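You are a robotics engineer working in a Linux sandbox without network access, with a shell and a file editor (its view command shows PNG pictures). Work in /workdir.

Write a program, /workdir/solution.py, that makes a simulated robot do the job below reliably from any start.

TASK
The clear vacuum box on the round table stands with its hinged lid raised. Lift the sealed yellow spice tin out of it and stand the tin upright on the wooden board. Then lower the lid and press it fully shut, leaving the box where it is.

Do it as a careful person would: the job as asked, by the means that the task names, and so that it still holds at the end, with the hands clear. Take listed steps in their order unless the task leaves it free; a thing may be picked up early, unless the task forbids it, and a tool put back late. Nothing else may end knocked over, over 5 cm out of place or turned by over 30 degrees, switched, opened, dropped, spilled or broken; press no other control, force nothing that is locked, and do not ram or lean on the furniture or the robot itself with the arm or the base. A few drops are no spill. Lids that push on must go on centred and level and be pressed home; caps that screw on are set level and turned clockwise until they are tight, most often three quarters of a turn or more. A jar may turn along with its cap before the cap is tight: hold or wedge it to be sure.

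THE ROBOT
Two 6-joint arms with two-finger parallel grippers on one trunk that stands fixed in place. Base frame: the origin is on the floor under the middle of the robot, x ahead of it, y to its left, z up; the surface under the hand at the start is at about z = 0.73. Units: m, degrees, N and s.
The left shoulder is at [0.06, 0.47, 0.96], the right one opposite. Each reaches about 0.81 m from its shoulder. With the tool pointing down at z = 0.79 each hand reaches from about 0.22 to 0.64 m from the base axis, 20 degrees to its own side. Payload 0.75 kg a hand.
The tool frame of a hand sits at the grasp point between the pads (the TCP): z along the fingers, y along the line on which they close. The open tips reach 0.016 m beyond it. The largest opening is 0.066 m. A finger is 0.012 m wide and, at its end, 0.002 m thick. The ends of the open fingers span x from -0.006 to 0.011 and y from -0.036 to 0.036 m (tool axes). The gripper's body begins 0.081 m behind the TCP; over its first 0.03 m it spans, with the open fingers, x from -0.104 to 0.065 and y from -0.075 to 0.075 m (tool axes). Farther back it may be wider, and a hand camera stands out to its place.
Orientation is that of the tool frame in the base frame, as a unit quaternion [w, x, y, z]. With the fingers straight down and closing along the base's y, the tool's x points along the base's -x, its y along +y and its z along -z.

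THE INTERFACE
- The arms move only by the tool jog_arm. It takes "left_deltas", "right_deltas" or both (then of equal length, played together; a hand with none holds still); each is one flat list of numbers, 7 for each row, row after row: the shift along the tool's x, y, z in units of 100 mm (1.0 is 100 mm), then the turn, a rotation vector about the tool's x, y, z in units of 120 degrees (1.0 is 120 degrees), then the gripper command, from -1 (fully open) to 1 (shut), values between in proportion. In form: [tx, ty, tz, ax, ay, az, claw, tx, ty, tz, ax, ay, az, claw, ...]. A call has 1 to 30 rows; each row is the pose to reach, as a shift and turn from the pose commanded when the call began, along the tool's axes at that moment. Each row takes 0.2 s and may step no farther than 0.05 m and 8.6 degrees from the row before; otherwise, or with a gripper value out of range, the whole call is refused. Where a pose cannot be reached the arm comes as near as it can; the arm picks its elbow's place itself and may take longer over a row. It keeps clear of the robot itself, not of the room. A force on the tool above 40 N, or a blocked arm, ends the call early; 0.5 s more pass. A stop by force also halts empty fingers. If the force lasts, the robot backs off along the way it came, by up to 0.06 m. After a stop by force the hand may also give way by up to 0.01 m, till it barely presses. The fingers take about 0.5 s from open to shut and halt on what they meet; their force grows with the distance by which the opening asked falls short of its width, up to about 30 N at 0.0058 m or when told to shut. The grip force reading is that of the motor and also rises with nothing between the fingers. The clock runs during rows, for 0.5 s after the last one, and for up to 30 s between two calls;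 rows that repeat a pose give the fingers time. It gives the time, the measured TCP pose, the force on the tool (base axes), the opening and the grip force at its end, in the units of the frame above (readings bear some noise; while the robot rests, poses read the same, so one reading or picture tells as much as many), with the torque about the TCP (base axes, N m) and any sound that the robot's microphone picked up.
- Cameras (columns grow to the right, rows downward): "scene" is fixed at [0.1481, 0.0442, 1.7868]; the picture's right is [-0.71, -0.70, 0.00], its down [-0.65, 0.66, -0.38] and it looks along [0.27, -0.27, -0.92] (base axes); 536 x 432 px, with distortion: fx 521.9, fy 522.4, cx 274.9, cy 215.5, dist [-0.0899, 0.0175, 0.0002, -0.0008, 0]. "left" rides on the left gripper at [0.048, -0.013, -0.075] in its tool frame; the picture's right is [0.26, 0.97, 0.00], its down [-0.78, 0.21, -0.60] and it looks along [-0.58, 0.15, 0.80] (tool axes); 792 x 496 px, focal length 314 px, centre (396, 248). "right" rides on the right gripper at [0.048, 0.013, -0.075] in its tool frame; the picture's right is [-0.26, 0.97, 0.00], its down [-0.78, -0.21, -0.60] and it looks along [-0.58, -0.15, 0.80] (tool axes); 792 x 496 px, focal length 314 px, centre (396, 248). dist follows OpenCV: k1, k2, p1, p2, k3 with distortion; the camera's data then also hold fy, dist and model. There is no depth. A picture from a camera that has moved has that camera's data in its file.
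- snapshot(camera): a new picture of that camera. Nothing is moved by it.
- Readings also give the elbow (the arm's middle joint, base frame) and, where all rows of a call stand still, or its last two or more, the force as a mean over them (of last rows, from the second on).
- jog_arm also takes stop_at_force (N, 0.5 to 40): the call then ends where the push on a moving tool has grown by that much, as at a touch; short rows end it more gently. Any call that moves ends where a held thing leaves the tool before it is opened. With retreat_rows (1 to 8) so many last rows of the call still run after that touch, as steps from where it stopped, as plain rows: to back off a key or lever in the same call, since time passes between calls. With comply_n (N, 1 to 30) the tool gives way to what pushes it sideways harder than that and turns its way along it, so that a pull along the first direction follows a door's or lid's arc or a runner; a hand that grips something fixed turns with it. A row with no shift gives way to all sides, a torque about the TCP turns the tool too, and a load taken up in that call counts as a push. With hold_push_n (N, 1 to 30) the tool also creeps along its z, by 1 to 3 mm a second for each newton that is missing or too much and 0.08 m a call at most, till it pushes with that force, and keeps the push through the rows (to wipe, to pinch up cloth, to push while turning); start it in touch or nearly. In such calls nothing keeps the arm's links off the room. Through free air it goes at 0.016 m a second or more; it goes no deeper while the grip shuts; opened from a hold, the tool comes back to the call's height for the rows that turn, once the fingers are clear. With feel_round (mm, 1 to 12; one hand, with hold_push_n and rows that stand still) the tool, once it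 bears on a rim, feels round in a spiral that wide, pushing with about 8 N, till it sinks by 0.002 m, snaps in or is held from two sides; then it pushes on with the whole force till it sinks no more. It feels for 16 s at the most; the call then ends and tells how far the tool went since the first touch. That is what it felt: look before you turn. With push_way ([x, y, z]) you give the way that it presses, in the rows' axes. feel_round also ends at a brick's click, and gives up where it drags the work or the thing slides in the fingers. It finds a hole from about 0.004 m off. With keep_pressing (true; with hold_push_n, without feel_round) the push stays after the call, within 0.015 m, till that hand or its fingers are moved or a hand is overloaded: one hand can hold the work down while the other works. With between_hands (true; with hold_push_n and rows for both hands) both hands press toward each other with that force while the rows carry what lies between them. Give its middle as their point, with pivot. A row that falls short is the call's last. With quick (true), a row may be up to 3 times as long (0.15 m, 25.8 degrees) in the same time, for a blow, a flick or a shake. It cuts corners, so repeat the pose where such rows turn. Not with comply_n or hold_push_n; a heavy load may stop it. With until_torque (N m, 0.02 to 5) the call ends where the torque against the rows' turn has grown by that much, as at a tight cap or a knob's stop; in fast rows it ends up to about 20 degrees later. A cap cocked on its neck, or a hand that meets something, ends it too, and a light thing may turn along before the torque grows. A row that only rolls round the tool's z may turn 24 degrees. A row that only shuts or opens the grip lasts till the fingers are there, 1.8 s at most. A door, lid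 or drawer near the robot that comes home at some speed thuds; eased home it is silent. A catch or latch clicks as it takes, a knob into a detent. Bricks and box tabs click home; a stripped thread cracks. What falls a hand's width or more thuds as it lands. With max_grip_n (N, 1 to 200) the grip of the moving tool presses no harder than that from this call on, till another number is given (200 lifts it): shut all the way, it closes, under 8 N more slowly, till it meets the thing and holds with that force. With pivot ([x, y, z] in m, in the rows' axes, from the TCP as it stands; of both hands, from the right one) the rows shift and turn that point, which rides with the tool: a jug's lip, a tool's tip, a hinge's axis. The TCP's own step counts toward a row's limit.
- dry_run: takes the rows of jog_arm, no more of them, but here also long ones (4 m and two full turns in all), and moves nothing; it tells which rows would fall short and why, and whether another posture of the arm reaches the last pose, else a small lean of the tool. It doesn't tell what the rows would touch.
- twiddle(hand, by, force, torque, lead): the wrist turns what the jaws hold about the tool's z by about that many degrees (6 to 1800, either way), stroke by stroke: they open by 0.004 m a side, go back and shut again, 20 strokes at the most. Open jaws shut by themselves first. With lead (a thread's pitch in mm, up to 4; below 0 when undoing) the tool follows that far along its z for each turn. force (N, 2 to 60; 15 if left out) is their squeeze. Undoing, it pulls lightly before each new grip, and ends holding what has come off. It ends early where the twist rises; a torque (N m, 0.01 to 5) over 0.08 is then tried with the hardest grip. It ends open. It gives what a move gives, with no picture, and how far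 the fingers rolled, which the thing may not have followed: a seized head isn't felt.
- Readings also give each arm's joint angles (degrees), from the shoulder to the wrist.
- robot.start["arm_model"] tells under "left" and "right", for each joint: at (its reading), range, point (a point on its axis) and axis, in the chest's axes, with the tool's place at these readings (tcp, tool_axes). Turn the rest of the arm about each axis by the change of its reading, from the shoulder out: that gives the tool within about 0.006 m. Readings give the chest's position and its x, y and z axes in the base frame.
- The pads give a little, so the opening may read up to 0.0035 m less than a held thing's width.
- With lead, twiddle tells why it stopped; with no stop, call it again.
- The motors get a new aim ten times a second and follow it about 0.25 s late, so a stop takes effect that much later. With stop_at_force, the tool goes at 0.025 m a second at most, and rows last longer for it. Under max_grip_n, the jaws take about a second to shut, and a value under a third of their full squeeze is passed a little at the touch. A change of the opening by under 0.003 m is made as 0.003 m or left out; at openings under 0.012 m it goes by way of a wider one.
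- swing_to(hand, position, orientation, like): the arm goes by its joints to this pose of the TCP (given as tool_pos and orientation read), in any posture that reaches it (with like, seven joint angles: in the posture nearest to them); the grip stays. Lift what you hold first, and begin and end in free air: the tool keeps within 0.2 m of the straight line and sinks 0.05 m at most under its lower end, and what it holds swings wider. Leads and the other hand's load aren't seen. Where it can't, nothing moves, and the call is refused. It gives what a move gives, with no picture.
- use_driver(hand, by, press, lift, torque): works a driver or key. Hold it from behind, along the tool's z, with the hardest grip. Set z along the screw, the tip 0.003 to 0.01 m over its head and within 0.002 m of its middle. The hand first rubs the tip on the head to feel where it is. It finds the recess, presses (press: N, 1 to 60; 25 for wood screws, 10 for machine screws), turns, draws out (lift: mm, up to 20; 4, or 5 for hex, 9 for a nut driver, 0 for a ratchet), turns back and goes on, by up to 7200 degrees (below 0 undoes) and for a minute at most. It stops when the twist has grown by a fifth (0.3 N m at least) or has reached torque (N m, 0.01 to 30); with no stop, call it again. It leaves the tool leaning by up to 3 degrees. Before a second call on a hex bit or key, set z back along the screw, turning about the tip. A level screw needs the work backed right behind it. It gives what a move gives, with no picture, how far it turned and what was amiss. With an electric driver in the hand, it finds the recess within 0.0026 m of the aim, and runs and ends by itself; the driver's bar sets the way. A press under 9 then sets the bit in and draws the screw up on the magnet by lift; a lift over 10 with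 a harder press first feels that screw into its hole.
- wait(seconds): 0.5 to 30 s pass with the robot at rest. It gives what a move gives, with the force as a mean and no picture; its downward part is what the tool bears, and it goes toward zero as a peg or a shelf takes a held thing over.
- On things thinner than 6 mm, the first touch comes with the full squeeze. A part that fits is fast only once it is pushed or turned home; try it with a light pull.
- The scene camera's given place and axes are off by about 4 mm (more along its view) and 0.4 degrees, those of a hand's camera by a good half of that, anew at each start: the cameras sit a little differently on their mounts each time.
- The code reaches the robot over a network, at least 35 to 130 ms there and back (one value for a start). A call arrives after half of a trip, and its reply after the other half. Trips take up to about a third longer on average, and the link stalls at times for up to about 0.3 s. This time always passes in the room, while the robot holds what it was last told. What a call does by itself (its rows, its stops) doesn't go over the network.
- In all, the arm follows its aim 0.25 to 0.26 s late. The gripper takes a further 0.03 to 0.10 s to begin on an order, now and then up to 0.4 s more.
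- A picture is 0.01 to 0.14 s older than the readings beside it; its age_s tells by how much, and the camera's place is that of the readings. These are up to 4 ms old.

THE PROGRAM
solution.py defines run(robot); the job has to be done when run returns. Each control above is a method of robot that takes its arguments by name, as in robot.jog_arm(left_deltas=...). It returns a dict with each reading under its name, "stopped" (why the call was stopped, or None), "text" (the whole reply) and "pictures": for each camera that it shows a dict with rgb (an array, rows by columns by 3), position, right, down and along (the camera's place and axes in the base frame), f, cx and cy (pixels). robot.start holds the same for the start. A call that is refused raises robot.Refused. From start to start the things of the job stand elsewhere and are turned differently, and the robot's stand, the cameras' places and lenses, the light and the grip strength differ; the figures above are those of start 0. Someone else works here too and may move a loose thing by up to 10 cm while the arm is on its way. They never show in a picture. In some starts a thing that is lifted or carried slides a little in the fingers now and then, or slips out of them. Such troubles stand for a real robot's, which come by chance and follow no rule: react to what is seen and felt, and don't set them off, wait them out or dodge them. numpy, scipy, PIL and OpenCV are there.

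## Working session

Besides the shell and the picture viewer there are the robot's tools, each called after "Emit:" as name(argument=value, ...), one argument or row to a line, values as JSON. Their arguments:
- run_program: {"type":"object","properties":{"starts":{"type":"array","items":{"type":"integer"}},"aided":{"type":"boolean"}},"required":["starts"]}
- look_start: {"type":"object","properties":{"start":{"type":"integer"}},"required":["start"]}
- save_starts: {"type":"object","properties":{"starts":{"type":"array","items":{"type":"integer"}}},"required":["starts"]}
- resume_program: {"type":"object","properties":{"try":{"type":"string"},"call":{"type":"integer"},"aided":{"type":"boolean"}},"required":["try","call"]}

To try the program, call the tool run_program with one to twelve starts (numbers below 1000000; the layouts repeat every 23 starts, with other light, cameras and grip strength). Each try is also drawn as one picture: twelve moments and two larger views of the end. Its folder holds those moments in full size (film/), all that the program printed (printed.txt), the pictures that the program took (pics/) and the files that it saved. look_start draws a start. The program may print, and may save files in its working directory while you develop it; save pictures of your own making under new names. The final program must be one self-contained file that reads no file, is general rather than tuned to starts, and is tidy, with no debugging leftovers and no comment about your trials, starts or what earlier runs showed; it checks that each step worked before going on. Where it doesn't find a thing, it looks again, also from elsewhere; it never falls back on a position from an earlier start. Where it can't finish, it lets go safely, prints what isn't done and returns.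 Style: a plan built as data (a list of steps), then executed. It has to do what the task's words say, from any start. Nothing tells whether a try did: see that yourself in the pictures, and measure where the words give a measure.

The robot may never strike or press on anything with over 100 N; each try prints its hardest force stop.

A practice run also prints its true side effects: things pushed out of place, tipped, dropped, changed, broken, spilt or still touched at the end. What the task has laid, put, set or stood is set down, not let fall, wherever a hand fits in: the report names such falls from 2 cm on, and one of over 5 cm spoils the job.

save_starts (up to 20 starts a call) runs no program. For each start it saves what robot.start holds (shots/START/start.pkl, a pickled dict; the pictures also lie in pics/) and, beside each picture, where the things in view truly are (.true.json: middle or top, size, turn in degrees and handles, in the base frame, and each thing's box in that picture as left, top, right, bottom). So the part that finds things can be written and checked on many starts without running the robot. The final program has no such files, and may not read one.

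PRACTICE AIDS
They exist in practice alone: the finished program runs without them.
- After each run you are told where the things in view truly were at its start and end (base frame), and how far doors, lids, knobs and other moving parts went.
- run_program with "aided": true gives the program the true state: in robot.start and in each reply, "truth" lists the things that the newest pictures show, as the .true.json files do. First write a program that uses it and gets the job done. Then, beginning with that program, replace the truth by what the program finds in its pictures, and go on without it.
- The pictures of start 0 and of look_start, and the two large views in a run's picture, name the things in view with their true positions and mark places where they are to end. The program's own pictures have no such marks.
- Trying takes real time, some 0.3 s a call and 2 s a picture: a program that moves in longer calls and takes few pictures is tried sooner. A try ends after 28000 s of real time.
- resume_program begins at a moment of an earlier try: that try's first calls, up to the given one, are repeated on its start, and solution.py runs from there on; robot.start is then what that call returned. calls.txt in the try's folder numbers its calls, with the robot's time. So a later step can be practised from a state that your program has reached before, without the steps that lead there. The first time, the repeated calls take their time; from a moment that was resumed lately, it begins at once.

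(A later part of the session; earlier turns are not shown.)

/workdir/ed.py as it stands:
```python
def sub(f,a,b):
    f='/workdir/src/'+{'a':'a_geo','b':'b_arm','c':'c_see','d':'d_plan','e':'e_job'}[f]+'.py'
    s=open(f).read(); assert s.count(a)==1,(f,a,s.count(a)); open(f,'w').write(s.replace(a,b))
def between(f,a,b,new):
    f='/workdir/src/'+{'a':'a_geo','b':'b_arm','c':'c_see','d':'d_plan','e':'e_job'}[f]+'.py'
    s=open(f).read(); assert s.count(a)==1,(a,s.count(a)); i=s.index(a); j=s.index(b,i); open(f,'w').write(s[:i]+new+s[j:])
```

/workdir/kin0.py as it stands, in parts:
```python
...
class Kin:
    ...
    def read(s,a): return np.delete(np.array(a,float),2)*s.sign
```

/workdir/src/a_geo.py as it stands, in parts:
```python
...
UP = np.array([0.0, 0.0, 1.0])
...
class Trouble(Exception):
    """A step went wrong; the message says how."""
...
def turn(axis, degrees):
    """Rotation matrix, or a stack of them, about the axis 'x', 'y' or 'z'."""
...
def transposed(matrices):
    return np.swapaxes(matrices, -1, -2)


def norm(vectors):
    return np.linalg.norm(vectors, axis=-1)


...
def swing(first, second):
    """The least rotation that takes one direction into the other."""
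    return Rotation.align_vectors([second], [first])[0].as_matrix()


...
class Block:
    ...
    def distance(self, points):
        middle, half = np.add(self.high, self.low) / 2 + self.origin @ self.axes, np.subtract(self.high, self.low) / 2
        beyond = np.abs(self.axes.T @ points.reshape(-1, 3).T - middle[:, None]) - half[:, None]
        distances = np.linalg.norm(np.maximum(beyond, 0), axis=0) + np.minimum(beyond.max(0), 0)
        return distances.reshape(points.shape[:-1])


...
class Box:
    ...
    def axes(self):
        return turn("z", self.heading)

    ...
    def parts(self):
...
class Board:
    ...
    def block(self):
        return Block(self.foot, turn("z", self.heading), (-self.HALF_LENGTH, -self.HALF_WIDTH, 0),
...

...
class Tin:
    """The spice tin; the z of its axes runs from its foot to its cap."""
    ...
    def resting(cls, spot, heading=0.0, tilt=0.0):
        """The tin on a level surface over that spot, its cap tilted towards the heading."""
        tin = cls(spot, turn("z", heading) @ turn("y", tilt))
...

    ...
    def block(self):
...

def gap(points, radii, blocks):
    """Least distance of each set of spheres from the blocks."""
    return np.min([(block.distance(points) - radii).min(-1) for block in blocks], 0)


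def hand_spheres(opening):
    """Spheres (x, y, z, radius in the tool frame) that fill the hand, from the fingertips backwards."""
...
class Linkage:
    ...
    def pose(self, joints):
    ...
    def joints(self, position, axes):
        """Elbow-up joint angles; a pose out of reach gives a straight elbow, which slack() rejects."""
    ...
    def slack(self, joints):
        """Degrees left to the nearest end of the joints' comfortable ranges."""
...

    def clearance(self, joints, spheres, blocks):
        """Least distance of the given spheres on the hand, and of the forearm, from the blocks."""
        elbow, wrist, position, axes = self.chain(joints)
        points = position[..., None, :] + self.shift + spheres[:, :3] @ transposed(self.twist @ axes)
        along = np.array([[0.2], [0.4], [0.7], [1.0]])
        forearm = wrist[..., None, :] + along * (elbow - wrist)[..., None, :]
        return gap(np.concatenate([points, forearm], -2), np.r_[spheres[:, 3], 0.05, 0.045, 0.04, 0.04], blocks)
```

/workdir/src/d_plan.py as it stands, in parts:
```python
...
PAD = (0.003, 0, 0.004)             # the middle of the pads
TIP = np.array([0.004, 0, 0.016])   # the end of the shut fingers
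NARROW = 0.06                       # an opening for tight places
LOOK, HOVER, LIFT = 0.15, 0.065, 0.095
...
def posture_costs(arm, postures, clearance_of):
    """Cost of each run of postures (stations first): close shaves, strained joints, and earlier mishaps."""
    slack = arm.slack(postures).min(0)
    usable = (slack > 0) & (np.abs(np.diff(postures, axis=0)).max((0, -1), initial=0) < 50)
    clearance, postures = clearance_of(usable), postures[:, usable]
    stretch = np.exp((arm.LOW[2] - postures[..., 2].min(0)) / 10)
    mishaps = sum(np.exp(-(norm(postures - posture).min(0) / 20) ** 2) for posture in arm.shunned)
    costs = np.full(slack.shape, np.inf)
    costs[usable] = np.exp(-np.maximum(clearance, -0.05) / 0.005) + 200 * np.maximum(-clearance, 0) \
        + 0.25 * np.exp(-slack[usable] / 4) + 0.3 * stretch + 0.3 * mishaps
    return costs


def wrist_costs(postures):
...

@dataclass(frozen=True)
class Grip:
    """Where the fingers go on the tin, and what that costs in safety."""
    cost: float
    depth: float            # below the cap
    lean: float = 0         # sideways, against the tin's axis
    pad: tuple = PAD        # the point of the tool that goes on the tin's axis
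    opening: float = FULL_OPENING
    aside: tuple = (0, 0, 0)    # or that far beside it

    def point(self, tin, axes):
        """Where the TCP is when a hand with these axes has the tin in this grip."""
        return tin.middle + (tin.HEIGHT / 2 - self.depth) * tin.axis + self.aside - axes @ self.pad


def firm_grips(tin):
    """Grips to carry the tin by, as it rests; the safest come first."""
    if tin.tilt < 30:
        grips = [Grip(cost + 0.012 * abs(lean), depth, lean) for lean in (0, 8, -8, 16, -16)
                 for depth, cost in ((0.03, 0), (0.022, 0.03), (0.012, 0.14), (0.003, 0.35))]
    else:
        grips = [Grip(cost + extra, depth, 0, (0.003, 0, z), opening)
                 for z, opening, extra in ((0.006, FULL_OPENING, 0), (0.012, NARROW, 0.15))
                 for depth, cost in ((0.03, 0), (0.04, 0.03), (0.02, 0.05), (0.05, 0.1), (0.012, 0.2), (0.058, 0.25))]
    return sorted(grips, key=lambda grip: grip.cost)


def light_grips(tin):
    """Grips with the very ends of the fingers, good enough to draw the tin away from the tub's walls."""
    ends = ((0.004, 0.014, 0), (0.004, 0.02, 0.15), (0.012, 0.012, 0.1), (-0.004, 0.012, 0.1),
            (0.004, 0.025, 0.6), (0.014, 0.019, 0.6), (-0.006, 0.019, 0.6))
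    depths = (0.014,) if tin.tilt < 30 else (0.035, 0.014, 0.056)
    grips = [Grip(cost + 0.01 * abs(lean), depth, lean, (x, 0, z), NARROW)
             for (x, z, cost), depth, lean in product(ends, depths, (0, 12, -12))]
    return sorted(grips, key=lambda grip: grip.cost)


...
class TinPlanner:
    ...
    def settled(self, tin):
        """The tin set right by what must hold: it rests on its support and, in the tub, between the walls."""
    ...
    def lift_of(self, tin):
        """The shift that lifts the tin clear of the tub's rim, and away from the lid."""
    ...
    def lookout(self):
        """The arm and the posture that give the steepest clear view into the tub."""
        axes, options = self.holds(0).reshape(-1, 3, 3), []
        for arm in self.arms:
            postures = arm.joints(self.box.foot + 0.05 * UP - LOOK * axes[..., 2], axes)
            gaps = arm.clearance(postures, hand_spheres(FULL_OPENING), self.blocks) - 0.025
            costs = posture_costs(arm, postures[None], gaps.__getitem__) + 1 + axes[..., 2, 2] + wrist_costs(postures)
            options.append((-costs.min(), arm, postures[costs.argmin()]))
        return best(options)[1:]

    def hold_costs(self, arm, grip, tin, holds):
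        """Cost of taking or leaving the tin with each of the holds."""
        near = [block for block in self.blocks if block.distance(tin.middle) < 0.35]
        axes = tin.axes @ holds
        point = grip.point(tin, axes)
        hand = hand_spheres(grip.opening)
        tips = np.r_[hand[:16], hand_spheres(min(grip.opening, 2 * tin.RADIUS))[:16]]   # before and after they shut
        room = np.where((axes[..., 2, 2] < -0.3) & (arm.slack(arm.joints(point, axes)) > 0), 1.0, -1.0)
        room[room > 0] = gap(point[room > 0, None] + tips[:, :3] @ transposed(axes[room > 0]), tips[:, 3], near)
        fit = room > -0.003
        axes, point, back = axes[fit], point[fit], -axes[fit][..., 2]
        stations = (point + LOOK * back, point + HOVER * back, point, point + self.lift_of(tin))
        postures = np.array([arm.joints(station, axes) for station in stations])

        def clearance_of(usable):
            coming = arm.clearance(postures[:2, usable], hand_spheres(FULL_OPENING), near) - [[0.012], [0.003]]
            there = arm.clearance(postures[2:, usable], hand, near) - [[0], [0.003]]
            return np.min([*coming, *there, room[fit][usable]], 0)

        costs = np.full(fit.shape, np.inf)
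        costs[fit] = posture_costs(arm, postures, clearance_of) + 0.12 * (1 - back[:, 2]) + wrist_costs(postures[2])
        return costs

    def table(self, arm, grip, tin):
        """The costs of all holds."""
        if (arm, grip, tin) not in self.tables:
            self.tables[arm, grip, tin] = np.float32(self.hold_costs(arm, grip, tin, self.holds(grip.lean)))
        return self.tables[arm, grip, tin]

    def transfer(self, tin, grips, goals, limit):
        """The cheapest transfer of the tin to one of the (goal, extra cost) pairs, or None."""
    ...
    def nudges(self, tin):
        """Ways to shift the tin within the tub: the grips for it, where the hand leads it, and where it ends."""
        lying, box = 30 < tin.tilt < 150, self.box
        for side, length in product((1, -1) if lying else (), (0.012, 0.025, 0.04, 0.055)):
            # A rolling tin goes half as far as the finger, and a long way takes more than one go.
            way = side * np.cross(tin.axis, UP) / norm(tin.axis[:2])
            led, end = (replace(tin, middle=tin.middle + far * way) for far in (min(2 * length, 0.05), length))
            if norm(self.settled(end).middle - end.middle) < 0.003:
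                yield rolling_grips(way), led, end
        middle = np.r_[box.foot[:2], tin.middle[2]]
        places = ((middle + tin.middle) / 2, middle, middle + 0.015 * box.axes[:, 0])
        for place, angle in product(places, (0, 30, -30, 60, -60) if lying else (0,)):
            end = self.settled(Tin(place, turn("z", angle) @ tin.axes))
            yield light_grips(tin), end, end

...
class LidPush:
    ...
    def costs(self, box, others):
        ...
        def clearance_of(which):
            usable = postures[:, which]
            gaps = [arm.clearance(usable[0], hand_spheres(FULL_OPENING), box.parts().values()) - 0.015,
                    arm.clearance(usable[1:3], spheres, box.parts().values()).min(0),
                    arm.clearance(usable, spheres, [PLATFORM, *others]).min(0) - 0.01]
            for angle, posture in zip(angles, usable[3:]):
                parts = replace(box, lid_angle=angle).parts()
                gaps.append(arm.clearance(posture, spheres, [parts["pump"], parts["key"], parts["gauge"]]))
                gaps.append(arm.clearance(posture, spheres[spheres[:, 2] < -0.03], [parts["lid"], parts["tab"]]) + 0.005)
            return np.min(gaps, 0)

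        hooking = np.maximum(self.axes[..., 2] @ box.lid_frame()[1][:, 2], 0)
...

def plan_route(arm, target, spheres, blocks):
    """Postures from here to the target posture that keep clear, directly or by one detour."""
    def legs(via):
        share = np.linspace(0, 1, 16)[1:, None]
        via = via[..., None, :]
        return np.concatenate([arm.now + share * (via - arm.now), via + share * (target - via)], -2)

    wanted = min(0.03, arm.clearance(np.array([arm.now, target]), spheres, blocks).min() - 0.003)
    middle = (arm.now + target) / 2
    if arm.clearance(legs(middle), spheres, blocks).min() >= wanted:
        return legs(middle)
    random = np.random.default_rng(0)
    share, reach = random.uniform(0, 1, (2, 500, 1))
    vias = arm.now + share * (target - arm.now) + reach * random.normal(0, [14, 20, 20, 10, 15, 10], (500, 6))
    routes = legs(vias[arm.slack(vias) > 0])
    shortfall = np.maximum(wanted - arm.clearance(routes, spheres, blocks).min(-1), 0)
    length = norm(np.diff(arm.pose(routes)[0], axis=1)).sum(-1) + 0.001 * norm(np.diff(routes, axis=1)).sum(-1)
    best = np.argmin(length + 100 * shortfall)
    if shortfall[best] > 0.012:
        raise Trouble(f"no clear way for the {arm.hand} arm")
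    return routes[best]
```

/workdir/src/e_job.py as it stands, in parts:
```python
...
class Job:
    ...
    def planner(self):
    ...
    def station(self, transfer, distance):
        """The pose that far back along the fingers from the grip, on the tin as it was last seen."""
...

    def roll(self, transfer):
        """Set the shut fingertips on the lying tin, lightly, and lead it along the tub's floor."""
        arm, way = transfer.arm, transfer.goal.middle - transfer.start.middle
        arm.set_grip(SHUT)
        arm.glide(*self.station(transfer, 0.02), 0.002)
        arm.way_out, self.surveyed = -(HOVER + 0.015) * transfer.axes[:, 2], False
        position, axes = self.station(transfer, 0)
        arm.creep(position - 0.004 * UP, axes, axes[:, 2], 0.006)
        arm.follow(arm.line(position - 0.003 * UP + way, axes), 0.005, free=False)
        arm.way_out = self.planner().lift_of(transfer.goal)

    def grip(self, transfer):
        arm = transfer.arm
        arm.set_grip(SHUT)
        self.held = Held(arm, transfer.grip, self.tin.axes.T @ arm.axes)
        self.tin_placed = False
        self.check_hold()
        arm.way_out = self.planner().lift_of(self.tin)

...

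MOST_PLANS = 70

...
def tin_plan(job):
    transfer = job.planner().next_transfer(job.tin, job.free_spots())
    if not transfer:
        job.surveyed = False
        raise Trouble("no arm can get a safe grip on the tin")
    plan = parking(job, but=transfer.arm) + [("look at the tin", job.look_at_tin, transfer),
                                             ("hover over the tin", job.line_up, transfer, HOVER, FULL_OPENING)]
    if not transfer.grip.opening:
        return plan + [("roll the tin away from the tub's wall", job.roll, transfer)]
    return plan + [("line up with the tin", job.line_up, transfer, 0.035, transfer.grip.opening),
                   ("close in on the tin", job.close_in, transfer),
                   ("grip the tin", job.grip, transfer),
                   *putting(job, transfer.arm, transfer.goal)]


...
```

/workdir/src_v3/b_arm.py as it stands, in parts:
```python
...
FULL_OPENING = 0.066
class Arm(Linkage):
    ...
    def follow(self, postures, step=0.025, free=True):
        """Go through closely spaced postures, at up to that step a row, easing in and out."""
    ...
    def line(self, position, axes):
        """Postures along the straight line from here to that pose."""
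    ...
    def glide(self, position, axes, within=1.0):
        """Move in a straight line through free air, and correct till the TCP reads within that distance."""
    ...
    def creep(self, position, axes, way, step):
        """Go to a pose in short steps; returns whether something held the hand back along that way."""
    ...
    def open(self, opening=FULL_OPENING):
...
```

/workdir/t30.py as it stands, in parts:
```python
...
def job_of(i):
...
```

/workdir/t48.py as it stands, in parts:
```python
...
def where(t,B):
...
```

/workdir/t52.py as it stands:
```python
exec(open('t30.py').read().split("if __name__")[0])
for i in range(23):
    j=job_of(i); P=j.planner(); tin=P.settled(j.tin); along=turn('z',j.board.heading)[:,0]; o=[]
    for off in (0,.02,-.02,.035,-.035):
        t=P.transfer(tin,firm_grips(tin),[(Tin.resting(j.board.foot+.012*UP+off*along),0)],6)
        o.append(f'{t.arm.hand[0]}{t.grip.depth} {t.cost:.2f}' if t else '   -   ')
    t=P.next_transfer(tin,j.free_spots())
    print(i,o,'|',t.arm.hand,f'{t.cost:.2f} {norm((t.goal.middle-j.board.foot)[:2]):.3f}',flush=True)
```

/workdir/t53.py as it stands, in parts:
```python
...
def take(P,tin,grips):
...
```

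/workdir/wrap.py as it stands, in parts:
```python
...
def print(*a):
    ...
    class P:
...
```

```bash
cd /workdir && cat > p10.py <<'E'
from ed import *
sub('d','''    aside: tuple = (0, 0, 0)    # or that far beside it
''','''    aside: tuple = (0, 0, 0)    # or that far beside it
    slope: float = 1        # the most that the line between the fingers may have
''')
sub('d','''@dataclass
class Transfer:''','''def turning_grips(sense):
    """Open fingertips on opposite shoulders of the lying tin, to turn it anticlockwise (1) or clockwise (-1)."""
    return [Grip(cost, Tin.HEIGHT / 2, -sense * skew, tuple(TIP), opening, (0, 0, height), 0.18)
            for skew, opening, height, cost in ((40, 0.06, 0.016, 0), (50, 0.058, 0.02, 0.1), (60, 0.056, 0.023, 0.25))]


@dataclass
class Transfer:''')
sub('d','''        room = np.where((axes[..., 2, 2] < -0.3) & (arm.slack(arm.joints(point, axes)) > 0), 1.0, -1.0)
''','''        suited = (axes[..., 2, 2] < -0.3) & (np.abs(axes[..., 2, 1]) <= grip.slope)
        room = np.where(suited & (arm.slack(arm.joints(point, axes)) > 0), 1.0, -1.0)
''')
E
python3 p10.py
cat > t54.py <<'E'
exec(open('t53.py').read().split("for i in map")[0])
for i in map(int,sys.argv[1].split(',')):
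    j=job_of(i); P=j.planner(); B=j.box
    for ang in eval(sys.argv[2]):
        print('layout',i,'axis angle from box x',ang,' rows y, cols x = -35..35; firm | light | turn +40 | turn -40')
        for y in (-54,-25,0,25,54):
            row=[[],[],[],[]]
            for x in (-35,0,35):
                tin=P.settled(Tin.resting(B.foot+B.axes@[x/1e3,y/1e3,0],B.heading+ang,90))
                c,a=take(P,tin,firm_grips(tin)); row[0].append(f'{a}{c:.1f}')
                c,a=take(P,tin,light_grips(tin)[:20]) if c>.8 else (0,' '); row[1].append(f'{a}{c:.1f}')
                for r,s in zip(row[2:],(1,-1)):
                    end=P.settled(Tin(tin.middle,turn('z',40*s)@tin.axes)); t=P.transfer(tin,turning_grips(s),[(end,0)],9.9)
                    r.append(f'{t.arm.hand[0]}{t.cost:.1f}' if t else ' -- ')
            print(f'{y:4d}',' | '.join(' '.join(r) for r in row),flush=True)
E
(python3 t54.py 10 "(90,60,30,0,-30,-60)" > o1.txt &  python3 t54.py 22 "(90,60,30,0,-30,-60)" > o2.txt; wait); cat o1.txt o2.txt
```

```text
layout 10 axis angle from box x 90  rows y, cols x = -35..35; firm | light | turn +40 | turn -40
 -54 r5.3 r2.2 r8.4 | r4.7 r1.9 r4.7 | l3.1 l1.4 l5.2 |  --  l2.6  -- 
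 -25 r5.4 r2.1 l9.1 | r5.0 r1.8 r3.8 | l3.5 l1.0 l6.5 | l3.1 l0.9 l1.6
   0 -9.9 r2.4 l9.0 | r6.1 r1.8 l5.9 | l3.6 l0.9 l1.0 | l3.0 l0.9 l0.9
  25 -9.9 r4.4 l8.0 | -9.9 r2.3 l5.9 | l3.7 l1.0 l3.8 | l2.9 l0.9 l4.1
  54 -9.9 r4.5 l7.9 | -9.9 l3.0 l5.9 |  --  l2.6  --  | l2.9 l1.3 l5.2
layout 10 axis angle from box x 60  rows y, cols x = -35..35; firm | light | turn +40 | turn -40
 -54 l2.7 r3.6 r3.1 | r2.1 r2.1 r1.9 |  --   --   --  | l2.4 l3.0  -- 
 -25 l2.7 r3.5 r3.2 | r1.7 r2.1 r1.7 |  --   --   --  | l1.9 l1.1 l4.2
   0 l2.7 r2.5 r4.1 | r1.9 r1.8 r1.6 |  --   --   --  | l2.0 l0.7 l0.8
  25 l2.7 r3.2 r3.9 | l2.7 r1.1 r2.4 |  --   --   --  | l2.3 l0.9 l1.4
  54 l2.8 l4.2 r2.3 | l2.8 r1.7 r2.1 |  --   --   --  | l2.4 l1.3  -- 
layout 10 axis angle from box x 30  rows y, cols x = -35..35; firm | light | turn +40 | turn -40
 -54 l4.0 l4.8 r2.7 | l2.8 r2.9 r3.1 | r5.0  --   --  |  --   --   -- 
 -25 r3.9 r3.3 r3.5 | l2.8 l1.4 r2.8 |  --   --   --  |  --   --   -- 
   0 l3.4 l3.2 l4.5 | r2.3 l1.2 l1.6 |  --   --   --  |  --   --   -- 
  25 l3.2 l3.2 l4.7 | r2.3 l1.2 l1.6 |  --   --   --  |  --   --   -- 
  54 l3.2 l3.2 l5.7 | l2.1 l1.5 l1.2 |  --   --   --  |  --   --   -- 
layout 10 axis angle from box x 0  rows y, cols x = -35..35; firm | light | turn +40 | turn -40
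 -54 l4.9 l5.2 -9.9 | l4.6 l4.1 l7.7 |  --  r9.0  --  |  --   --   -- 
 -25 l1.1 l0.8 l1.0 | l0.6  0.0 l0.6 |  --  r5.6 r8.2 | r6.7  --   -- 
   0 l0.8 l0.5 l0.8 | l0.5  0.0  0.0 |  --   --   --  |  --   --   -- 
  25 l1.1 l0.8 l1.0 | l0.6  0.0 l0.6 |  --   --   --  |  --   --   -- 
  54 l4.9 l5.2 l9.1 | l4.6 l4.1 l6.9 |  --   --   --  |  --   --   -- 
layout 10 axis angle from box x -30  rows y, cols x = -35..35; firm | light | turn +40 | turn -40
 -54 r2.7 r3.2 r5.3 | l2.2 l1.6 l1.8 |  --   --   --  | r2.5 r3.4 r5.8
 -25 r2.9 r3.2 l4.7 | l2.7 l1.4 l1.6 | r4.3 r5.1 r7.2 | r2.9 r4.7  -- 
   0 l3.4 l3.3 l4.7 | l2.7 l1.2 l1.6 |  --   --   --  | r6.5  --   -- 
  25 l4.0 l3.7 l5.0 | r2.2 l1.5 l3.5 |  --   --   --  |  --   --   -- 
  54 l4.1 l4.8 l5.0 | l3.2 l3.0 l4.6 |  --   --   --  |  --   --   -- 
layout 10 axis angle from box x -60  rows y, cols x = -35..35; firm | light | turn +40 | turn -40
 -54 l2.7 l3.7 r4.8 | l2.7 r3.1 r2.8 | l2.1 l1.3 l3.1 |  --   --   -- 
 -25 l2.7 l3.6 r4.4 | l2.7 l2.8 r2.2 | l1.9 l0.8 l1.1 |  --  r5.9 r7.8
   0 l2.6 r3.1 r6.0 | l2.6 r2.5 r4.2 | l1.8 l0.7 l0.8 |  --   --   -- 
  25 l2.7 l3.6 r5.3 | l2.5 r2.1 r4.0 | l1.8 l0.9 l2.9 |  --   --   -- 
  54 l2.7 l3.7 l7.2 | l2.5 l2.6 r5.6 | l2.1 l2.9 l6.6 |  --   --   -- 
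layout 22 axis angle from box x 90  rows y, cols x = -35..35; firm | light | turn +40 | turn -40
 -54 r5.2 r1.9 r5.9 | r4.7 r1.4 r1.4 |  --   --   --  |  --   --   -- 
 -25 r5.3 r1.8 r6.1 | r5.0 r1.3 r1.4 |  --   --   --  | r2.5 r2.0 r8.5
   0 -9.9 r1.9 r8.1 | r6.1 r1.7 r2.0 |  --   --   --  |  --   --   -- 
  25 -9.9 r2.0 r9.4 | -9.9 r1.7 r3.6 |  --   --   --  |  --   --   -- 
  54 -9.9 r2.3 r9.3 | -9.9 r1.8 r5.2 |  --   --   --  |  --   --   -- 
layout 22 axis angle from box x 60  rows y, cols x = -35..35; firm | light | turn +40 | turn -40
 -54 r2.3 r1.3 r1.2 | r1.4 r0.9 r0.9 | r2.8 r4.6  --  | r2.7  --   -- 
 -25 r2.0 r1.1 r0.9 | r1.0 r0.7 r0.6 | r2.7  --   --  |  --   --   -- 
   0 r1.9 r1.2 r1.0 | r0.8 r0.6 r0.6 |  --   --   --  | l8.6  --   -- 
  25 l2.9 r1.2 r0.9 | r0.7 r0.6 r0.6 |  --   --   --  | l9.4  --   -- 
  54 l2.9 r1.1 r1.0 | r0.8 r0.7 r0.7 |  --   --   --  |  --   --   -- 
layout 22 axis angle from box x 30  rows y, cols x = -35..35; firm | light | turn +40 | turn -40
 -54 r5.0 r4.6 r4.5 | r3.2 r1.8 r2.4 | r1.7 r2.7  --  |  --   --   -- 
 -25 r2.8 r3.6 r2.9 | r1.3 r1.5 r1.2 | r1.9 r6.8  --  | r1.6  --   -- 
   0 r0.6 r0.6 r0.6 |  0.0  0.0  0.0 | r3.0  --   --  |  --   --   -- 
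  25 r0.6 r0.6 r0.6 |  0.0  0.0  0.0 |  --   --   --  |  --   --   -- 
  54 r0.6 r0.6 r0.7 |  0.0  0.0  0.0 |  --   --   --  |  --   --   -- 
layout 22 axis angle from box x 0  rows y, cols x = -35..35; firm | light | turn +40 | turn -40
 -54 l5.4 -9.9 -9.9 | l4.7 l6.7 -9.9 | r2.9 r3.0  --  | r2.4  --   -- 
 -25 l4.7 r5.0 r5.1 | r2.0 r2.0 r2.9 | r5.7 r1.2 r8.2 | r2.1  --   -- 
   0 r0.8 r0.7 r0.9 |  0.0  0.0 r0.5 |  --  r2.2  --  | r2.9  --   -- 
  25 r0.8 r0.9 r1.2 | r0.5 r0.5 r0.6 |  --  r3.7  --  | r8.5  --   -- 
  54 r1.2 r1.3 r1.4 | r0.7 r0.7 r0.7 |  --   --   --  |  --   --   -- 
layout 22 axis angle from box x -30  rows y, cols x = -35..35; firm | light | turn +40 | turn -40
 -54 r2.7 r3.2 r4.5 | l3.0 r2.5 r2.5 | r2.6 r1.5 r2.4 | r1.5 r1.4 r8.9
 -25 r2.9 r3.1 r2.4 | r2.1 r2.1 r1.3 | r1.1 r0.8 r1.4 | r1.6 r1.5  -- 
   0 r1.2 r0.7 r0.8 | r1.1  0.0 r0.5 | r0.8 r0.6 r2.1 | r2.0 r1.9  -- 
  25 r1.1 r0.7 r1.0 | r0.6  0.0 r0.6 | r1.2 r1.3 r8.2 | r2.5 r3.3  -- 
  54 r0.8 r0.8 r0.8 | r0.6 r0.6  0.0 | r1.5 r2.5  --  | r3.0 r4.9  -- 
layout 22 axis angle from box x -60  rows y, cols x = -35..35; firm | light | turn +40 | turn -40
 -54 l2.9 r3.8 r1.2 | r2.8 r1.1 r0.8 | r2.5 r2.6 r2.9 | r1.9 r1.1 r1.8
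 -25 l2.9 r2.6 r1.0 | r2.8 r1.2 r0.8 | r1.3 r1.3 r2.3 | r1.0 r0.8 r1.2
   0 l2.9 r1.1 r1.1 | r1.4 r1.0 r0.6 | l8.2  --   --  | r1.1 r0.6 r3.1
  25 l2.9 r1.3 r3.4 | r1.6 r0.6 r1.1 |  --   --   --  | r2.8 r1.3  -- 
  54 l3.5 r1.4 r3.5 | r2.7 r0.6 r1.0 |  --   --   --  |  --  r3.7  -- 
```

```bash
cd /workdir && cp -r src src_v4 && cat > p11.py <<'E'
from ed import *
sub('a','''def gap(points, radii, blocks):
    """Least distance of each set of spheres from the blocks."""
    return np.min([(block.distance(points) - radii).min(-1) for block in blocks], 0)
''','''def gaps(points, radii, blocks):
    """Least distance of each set of spheres from each of the blocks."""
    return np.stack([(block.distance(points) - radii).min(-1) for block in blocks], -1)
''')
sub('a','''    def clearance(self, joints, spheres, blocks):
        """Least distance of the given spheres on the hand, and of the forearm, from the blocks."""
''','''    def gaps(self, joints, spheres, blocks):
        """Least distance of the given spheres on the hand, and of the forearm, from each of the blocks."""
''')
sub('a','''        return gap(np.concatenate([points, forearm], -2), np.r_[spheres[:, 3], 0.05, 0.045, 0.04, 0.04], blocks)
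''','''        return gaps(np.concatenate([points, forearm], -2), np.r_[spheres[:, 3], 0.05, 0.045, 0.04, 0.04], blocks)

    def clearance(self, joints, spheres, blocks):
        return self.gaps(joints, spheres, blocks).min(-1)
''')
sub('d','200 * np.maximum(-clearance, 0)','500 * np.maximum(-clearance, 0)')
sub('d','''            gaps = arm.clearance(postures, hand_spheres(FULL_OPENING), self.blocks) - 0.025
            costs = posture_costs(arm, postures[None], gaps.__getitem__) + 1 + axes[..., 2, 2] + wrist_costs(postures)
''','''            room = arm.clearance(postures, hand_spheres(FULL_OPENING), self.blocks) - 0.025
            costs = posture_costs(arm, postures[None], room.__getitem__) + 1 + axes[..., 2, 2] + wrist_costs(postures)
''')
between('d','''        axes = tin.axes @ holds
        point = grip.point(tin, axes)''','''    def table(self''','''        axes = tin.axes @ holds
        point, hand = grip.point(tin, axes), hand_spheres(grip.opening)
        tips = np.r_[hand[:16], hand_spheres(min(grip.opening, 2 * tin.RADIUS))[:16]]   # before and after they shut
        fit = (axes[..., 2, 2] < -0.3) & (np.abs(axes[..., 2, 1]) <= grip.slope)
        fit[fit] = arm.slack(arm.joints(point[fit], axes[fit])) > 0
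        for spheres, least in ((tips, -0.003), (hand, -0.008)):
            centres = point[fit, None] + spheres[:, :3] @ transposed(axes[fit])
            fit[fit] = gaps(centres, spheres[:, 3], near).min(-1) > least
        axes, point, back = axes[fit], point[fit], -axes[fit][..., 2]
        stations = [point + far * back for far in (LOOK, HOVER, 0.04, 0.02, 0)]
        stations += [point + share * self.lift_of(tin) for share in (0.2, 0.5, 1)]
        postures = np.array([arm.joints(station, axes) for station in stations])

        def clearance_of(usable):
            coming = arm.clearance(postures[:2, usable], hand_spheres(FULL_OPENING), near) - [[0.012], [0.003]]
            return np.min([*coming, *arm.clearance(postures[2:, usable], hand, near)], 0)

        costs = np.full(fit.shape, np.inf)
        costs[fit] = posture_costs(arm, postures, clearance_of) + 0.12 * (1 - back[:, 2]) + wrist_costs(postures[4])
        return costs

''')
sub('d','''for z, opening, extra in ((0.006, FULL_OPENING, 0), (0.012, NARROW, 0.15))''','''for z, opening, extra in ((0.006, FULL_OPENING, 0), (0.012, NARROW, 0.15), (0.018, NARROW, 0.6))''')
sub('d','''    ends = ((0.004, 0.014, 0), (0.004, 0.02, 0.15), (0.012, 0.012, 0.1), (-0.004, 0.012, 0.1),
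            (0.004, 0.025, 0.6), (0.014, 0.019, 0.6), (-0.006, 0.019, 0.6))
''','''    ends = ((0.004, 0.014, 0), (0.004, 0.02, 0.15), (0.012, 0.012, 0.1), (-0.004, 0.012, 0.1))
''')
sub('d','''        middle = np.r_[box.foot[:2], tin.middle[2]]
''','''        for sense, angle in product((1, -1) if lying else (), (25, 45, 65, 90)):
            led, end = (self.settled(replace(tin, axes=turn("z", sense * far) @ tin.axes))
                        for far in (min(angle, 40), angle))
            yield turning_grips(sense), led, end
        middle = np.r_[box.foot[:2], tin.middle[2]]
''')
sub('d','''            gaps = [arm.clearance(usable[0]''','''            room = [arm.clearance(usable[0]''')
sub('d','''                gaps.append(arm.clearance(posture, spheres, [parts["pump"], parts["key"], parts["gauge"]]))
                gaps.append(arm.clearance(posture, spheres[spheres[:, 2] < -0.03], [parts["lid"], parts["tab"]]) + 0.005)
            return np.min(gaps, 0)
''','''                room += [arm.clearance(posture, spheres, [parts["pump"], parts["key"], parts["gauge"]]),
                         arm.clearance(posture, spheres[spheres[:, 2] < -0.03], [parts["lid"], parts["tab"]]) + 0.005]
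            return np.min(room, 0)
''')
s=open('/workdir/src/d_plan.py').read(); i=s.index('def plan_route')
open('/workdir/src/d_plan.py','w').write(s[:i]+'''def plan_route(arm, target, spheres, blocks):
    """Postures from here to the target posture that keep clear, directly or by one detour."""
    ends = np.array([arm.now, target])
    at_ends = arm.gaps(ends, spheres, blocks)

    def legs(via):
        share = np.linspace(0, 1, 16)[1:, None]
        via = via[..., None, :]
        return np.concatenate([arm.now + share * (via - arm.now), via + share * (target - via)], -2)

    def shortfall(routes, widening):
        """Each block is to be kept as far off as at the ends, and the farther the farther from those."""
        away = norm(arm.pose(routes)[0][..., None, :] - arm.pose(ends)[0])
        wanted = np.minimum((at_ends + widening * away[..., None]).min(-2) - 0.003, 0.03)
        return np.maximum(wanted - arm.gaps(routes, spheres, blocks), 0).max((-2, -1))

    direct = legs(ends.mean(0))
    if not shortfall(direct, 0.25):
        return direct
    random = np.random.default_rng(0)
    share, reach = random.uniform(0, 1, (2, 500, 1))
    vias = arm.now + share * (target - arm.now) + reach * random.normal(0, [14, 20, 20, 10, 15, 10], (500, 6))
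    routes = legs(vias[arm.slack(vias) > 0])
    length = norm(np.diff(arm.pose(routes)[0], axis=1)).sum(-1) + 0.001 * norm(np.diff(routes, axis=1)).sum(-1)
    route = routes[np.argmin(length + 100 * shortfall(routes, 0.25))]
    if shortfall(route, 0) > 0.012:
        raise Trouble(f"no clear way for the {arm.hand} arm")
    return route
''')
between('e','''    def roll(self, transfer):''','''    def grip(self''','''    def lead(self, transfer):
        """Set the fingertips lightly on the lying tin, and roll or turn it on the tub's floor."""
        arm, start, goal = transfer.arm, transfer.start, transfer.goal
        arm.open(transfer.grip.opening)
        arm.glide(*self.station(transfer, 0.02), 0.002)
        arm.way_out, self.surveyed = -(HOVER + 0.015) * transfer.axes[:, 2], False
        position, axes = self.station(transfer, 0)
        arm.creep(position - 0.004 * UP, axes, -UP, 0.006)
        arm.shunned.append(arm.now)
        if arm.position[2] > position[2] + 0.008:
            raise Trouble("the fingertips do not get down to the tin")
        middle, turning = self.tin.middle, swing(start.axis, goal.axis)
        end = middle + goal.middle - start.middle + turning @ (position - middle)
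        arm.follow(arm.line(end - 0.003 * UP, turning @ axes), 0.005, free=False)
        arm.way_out = self.planner().lift_of(goal)

''')
sub('e','''    if not transfer.grip.opening:
        return plan + [("roll the tin away from the tub's wall", job.roll, transfer)]
''','''    if any(transfer.grip.aside):
        return plan + [("lead the tin to where it can be gripped", job.lead, transfer)]
''')
sub('e','MOST_PLANS = 70','MOST_PLANS = 120')
sub('d','''    cost: float
    depth: float            # below the cap
    lean: float = 0         # sideways, against the tin's axis
    pad: tuple = PAD        # the point of the tool that goes on the tin's axis
    opening: float = FULL_OPENING
    aside: tuple = (0, 0, 0)    # or that far beside it
    slope: float = 1        # the most that the line between the fingers may have
''','''    cost: float
    depth: float                    # below the cap
    lean: float = 0                 # sideways, against the tin's axis
    pad: tuple = PAD                # the point of the tool that goes on the tin's axis
    opening: float = FULL_OPENING   # on the way in
    aside: tuple = (0, 0, 0)        # fingertips that only lead the tin go that far beside its axis
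    slope: float = 1                # the most that the line between the fingers may have
''')
E
python3 p11.py && grep -n "gap(" src/*.py; cat t48.py; time python3 t52.py
```

```text
exec(open('t30.py').read().split("if __name__")[0])
def where(t,B):
    p=(t.middle-B.foot)@B.axes*1000; a=t.axis@B.axes
    return f'({p[0]:.0f},{p[1]:.0f},'+(f'{np.degrees(np.arctan2(a[1],a[0])):.0f})' if 30<t.tilt<150 else 'up)' if t.tilt<30 else 'down)')
def chain(j,t,sp):
    B=j.box; s=where(t,B); t0=time.time()
    for k in range(8):
        P=j.planner()
        x=P.next_transfer(t,sp)
        if not x: s+=' NONE'; break
        if j.board.inset(x.goal.middle)>0: s+=f" GO {x.arm.hand[0]} {x.cost:.1f}"; break
        if not B.holds(x.goal.middle): s+=f" relay {x.arm.hand[0]} {x.cost:.1f} {x.goal.tilt:.0f}"; t=x.goal if x.goal.tilt<1 else Tin.resting(np.r_[x.goal.middle[:2],.73],np.degrees(np.arctan2(*x.goal.axis[1::-1])),90); continue
        t=x.goal if x.grip.opening else P.settled(replace(x.goal,middle=(x.goal.middle+x.start.middle)/2))
        s+=f" {'hop' if x.grip.opening else 'roll'} {x.arm.hand[0]} {x.cost:.1f} {where(t,B)}"
    print(s,f'{time.time()-t0:.0f}s',flush=True)
def place(B,x,y,hd,tilt=90):
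    t=Tin.resting(B.foot+.006*UP,B.heading+hd,tilt); play=Box.HALF_INSIDE-t.extent(B.axes[:,:2])
    return replace(t,middle=t.middle+B.axes[:,:2]@(play*[x,y]))
if __name__=='__main__':
  for i in map(int,sys.argv[1:]):
    j=job_of(i); B,D=j.box,j.board; print('layout',i)
    b=D.foot-B.foot; bh=np.cross(b,UP)/norm(b); bh*=np.sign(bh@B.foot)
    j.table_view.tints=j.table_view.tints*0; sp=j.free_spots() or [B.foot+.62*b+.06*bh]
    for c in [(1,0,90),(-1,0,-90),(-.6,.3,90),(0,0,90),(0,1,0),(0,-1,180),(-1,-1,0),(0,0,45),(-1,-1,135),(-1,1,-135),(1,1,0,0),(-1,-1,0,0),(.4,.2,0,0),(0,0,0,180)]:
        chain(j,place(B,*c),sp)
0 ['r0.012 0.43', 'r0.012 0.43', 'r0.012 0.43', 'r0.012 0.43', 'r0.012 0.43'] | right 0.43 0.000
1 ['r0.012 0.50', 'r0.012 0.50', 'r0.012 0.50', 'r0.012 0.50', 'r0.012 0.50'] | right 0.50 0.000
2 ['r0.012 0.50', 'r0.012 0.50', 'r0.012 0.50', 'r0.012 0.50', 'r0.012 0.50'] | right 0.50 0.000
3 ['l0.022 0.18', 'l0.022 0.22', 'l0.022 0.18', 'l0.022 0.26', 'l0.022 0.18'] | left 0.18 0.000
4 ['r0.012 0.43', 'r0.012 0.43', 'r0.012 0.43', 'r0.012 0.43', 'r0.012 0.43'] | right 0.43 0.000
5 ['l0.012 0.57', 'l0.012 0.60', 'l0.012 0.56', 'l0.012 0.68', 'l0.012 0.55'] | left 0.57 0.000
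6 ['r0.012 0.49', 'r0.012 0.49', 'r0.012 0.49', 'r0.012 0.49', 'r0.012 0.49'] | right 0.49 0.000
7 ['r0.022 0.30', 'r0.022 0.30', 'r0.022 0.30', 'r0.022 0.30', 'r0.022 0.30'] | right 0.30 0.000
8 ['l0.03 0.10', 'l0.03 0.10', 'l0.03 0.11', 'l0.03 0.09', 'l0.03 0.12'] | left 0.10 0.000
9 ['l0.022 0.37', 'l0.022 0.43', 'l0.022 0.33', 'l0.012 0.49', 'l0.022 0.32'] | left 0.37 0.000
10 ['l0.022 0.31', 'l0.022 0.40', 'l0.022 0.30', 'l0.012 0.53', 'l0.022 0.30'] | left 0.31 0.000
11 ['l0.022 0.26', 'l0.022 0.22', 'l0.012 0.45', 'l0.022 0.20', 'l0.012 0.54'] | left 0.26 0.000
12 ['r0.012 0.43', 'r0.012 0.43', 'r0.012 0.43', 'r0.012 0.43', 'r0.012 0.43'] | right 0.43 0.000
13 ['l0.03 0.13', 'l0.03 0.12', 'l0.022 0.14', 'l0.03 0.12', 'l0.022 0.15'] | left 0.13 0.000
14 ['r0.012 0.43', 'r0.012 0.43', 'r0.012 0.43', 'r0.012 0.43', 'r0.012 0.43'] | right 0.43 0.000
15 ['r0.012 0.69', 'r0.012 0.69', 'r0.012 0.69', 'r0.012 0.69', 'r0.012 0.69'] | right 0.69 0.000
16 ['l0.022 0.18', 'l0.022 0.15', 'l0.022 0.23', 'l0.03 0.14', 'l0.022 0.29'] | left 0.18 0.000
17 ['r0.012 0.68', 'r0.012 0.68', 'r0.012 0.68', 'r0.012 0.68', 'r0.012 0.68'] | right 0.68 0.000
18 ['r0.012 0.52', 'r0.012 0.52', 'r0.012 0.52', 'r0.012 0.52', 'r0.012 0.52'] | right 0.52 0.000
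19 ['r0.003 0.76', 'l0.012 0.56', 'r0.003 0.76', 'l0.022 0.36', 'r0.003 0.76'] | left 0.48 0.134
20 ['l0.03 0.15', 'l0.03 0.12', 'l0.03 0.18', 'l0.03 0.10', 'l0.022 0.19'] | left 0.15 0.000
21 ['r0.022 0.22', 'r0.022 0.21', 'r0.022 0.22', 'r0.022 0.21', 'r0.022 0.22'] | right 0.22 0.000
22 ['r0.012 0.42', 'r0.012 0.43', 'r0.012 0.42', 'r0.012 0.43', 'r0.012 0.42'] | right 0.42 0.000
real	3m39.473s
user	6m12.625s
sys	0m27.143s
```

```bash
cd /workdir && ls && cat mk.sh && wc -l src/*.py && ls runs | tail -5
```

```text
boards.pkl
dbg.py
dev.py
e1.py
ed.py
env.py
final_v3.py
kin0.py
lg.sh
lib0.py
mk.sh
mont.py
new_reg.py
new_see.py
o1.txt
o2.txt
o42.txt
p1.py
p10.py
p11.py
p2.py
p3.py
p4.py
p5.py
p6.py
p7.py
p8.py
p9.py
pics
runs
shots
show.py
solution.py
src
src_v1
src_v2
src_v3
src_v4
start0
t1.py
t10.py
t11.py
t12.py
t13.py
t14.py
t15.py
t16.py
t17.py
t18.py
t19.py
t2.py
t20.py
t21.py
t22.py
t23.py
t24.py
t25.py
t26.py
t27.py
t28.py
t29.py
t3.py
t30.py
t31.py
t32.py
t33.py
t34.py
t35.py
t36.py
t4.py
t40.py
t41.py
t42.py
t43.py
t44.py
t45.py
t46.py
t47.py
t48.py
t49.py
t5.py
t50.py
t51.py
t52.py
t53.py
t54.py
t6.py
t7.py
t8.py
t9.py
tab.py
v
wrap.py
x1.py
x_drop.py
#!/bin/bash
cd /workdir; if [ "$1" = final ]; then cat src/*.py > solution.py; else cat src/*.py wrap.py $2 > solution.py; fi; python3 -c "import solution"
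  293 src/a_geo.py
  157 src/b_arm.py
  437 src/c_see.py
  324 src/d_plan.py
  434 src/e_job.py
 1645 total
023_start217
023_start219
023_start222
023_start224
023_start229
```

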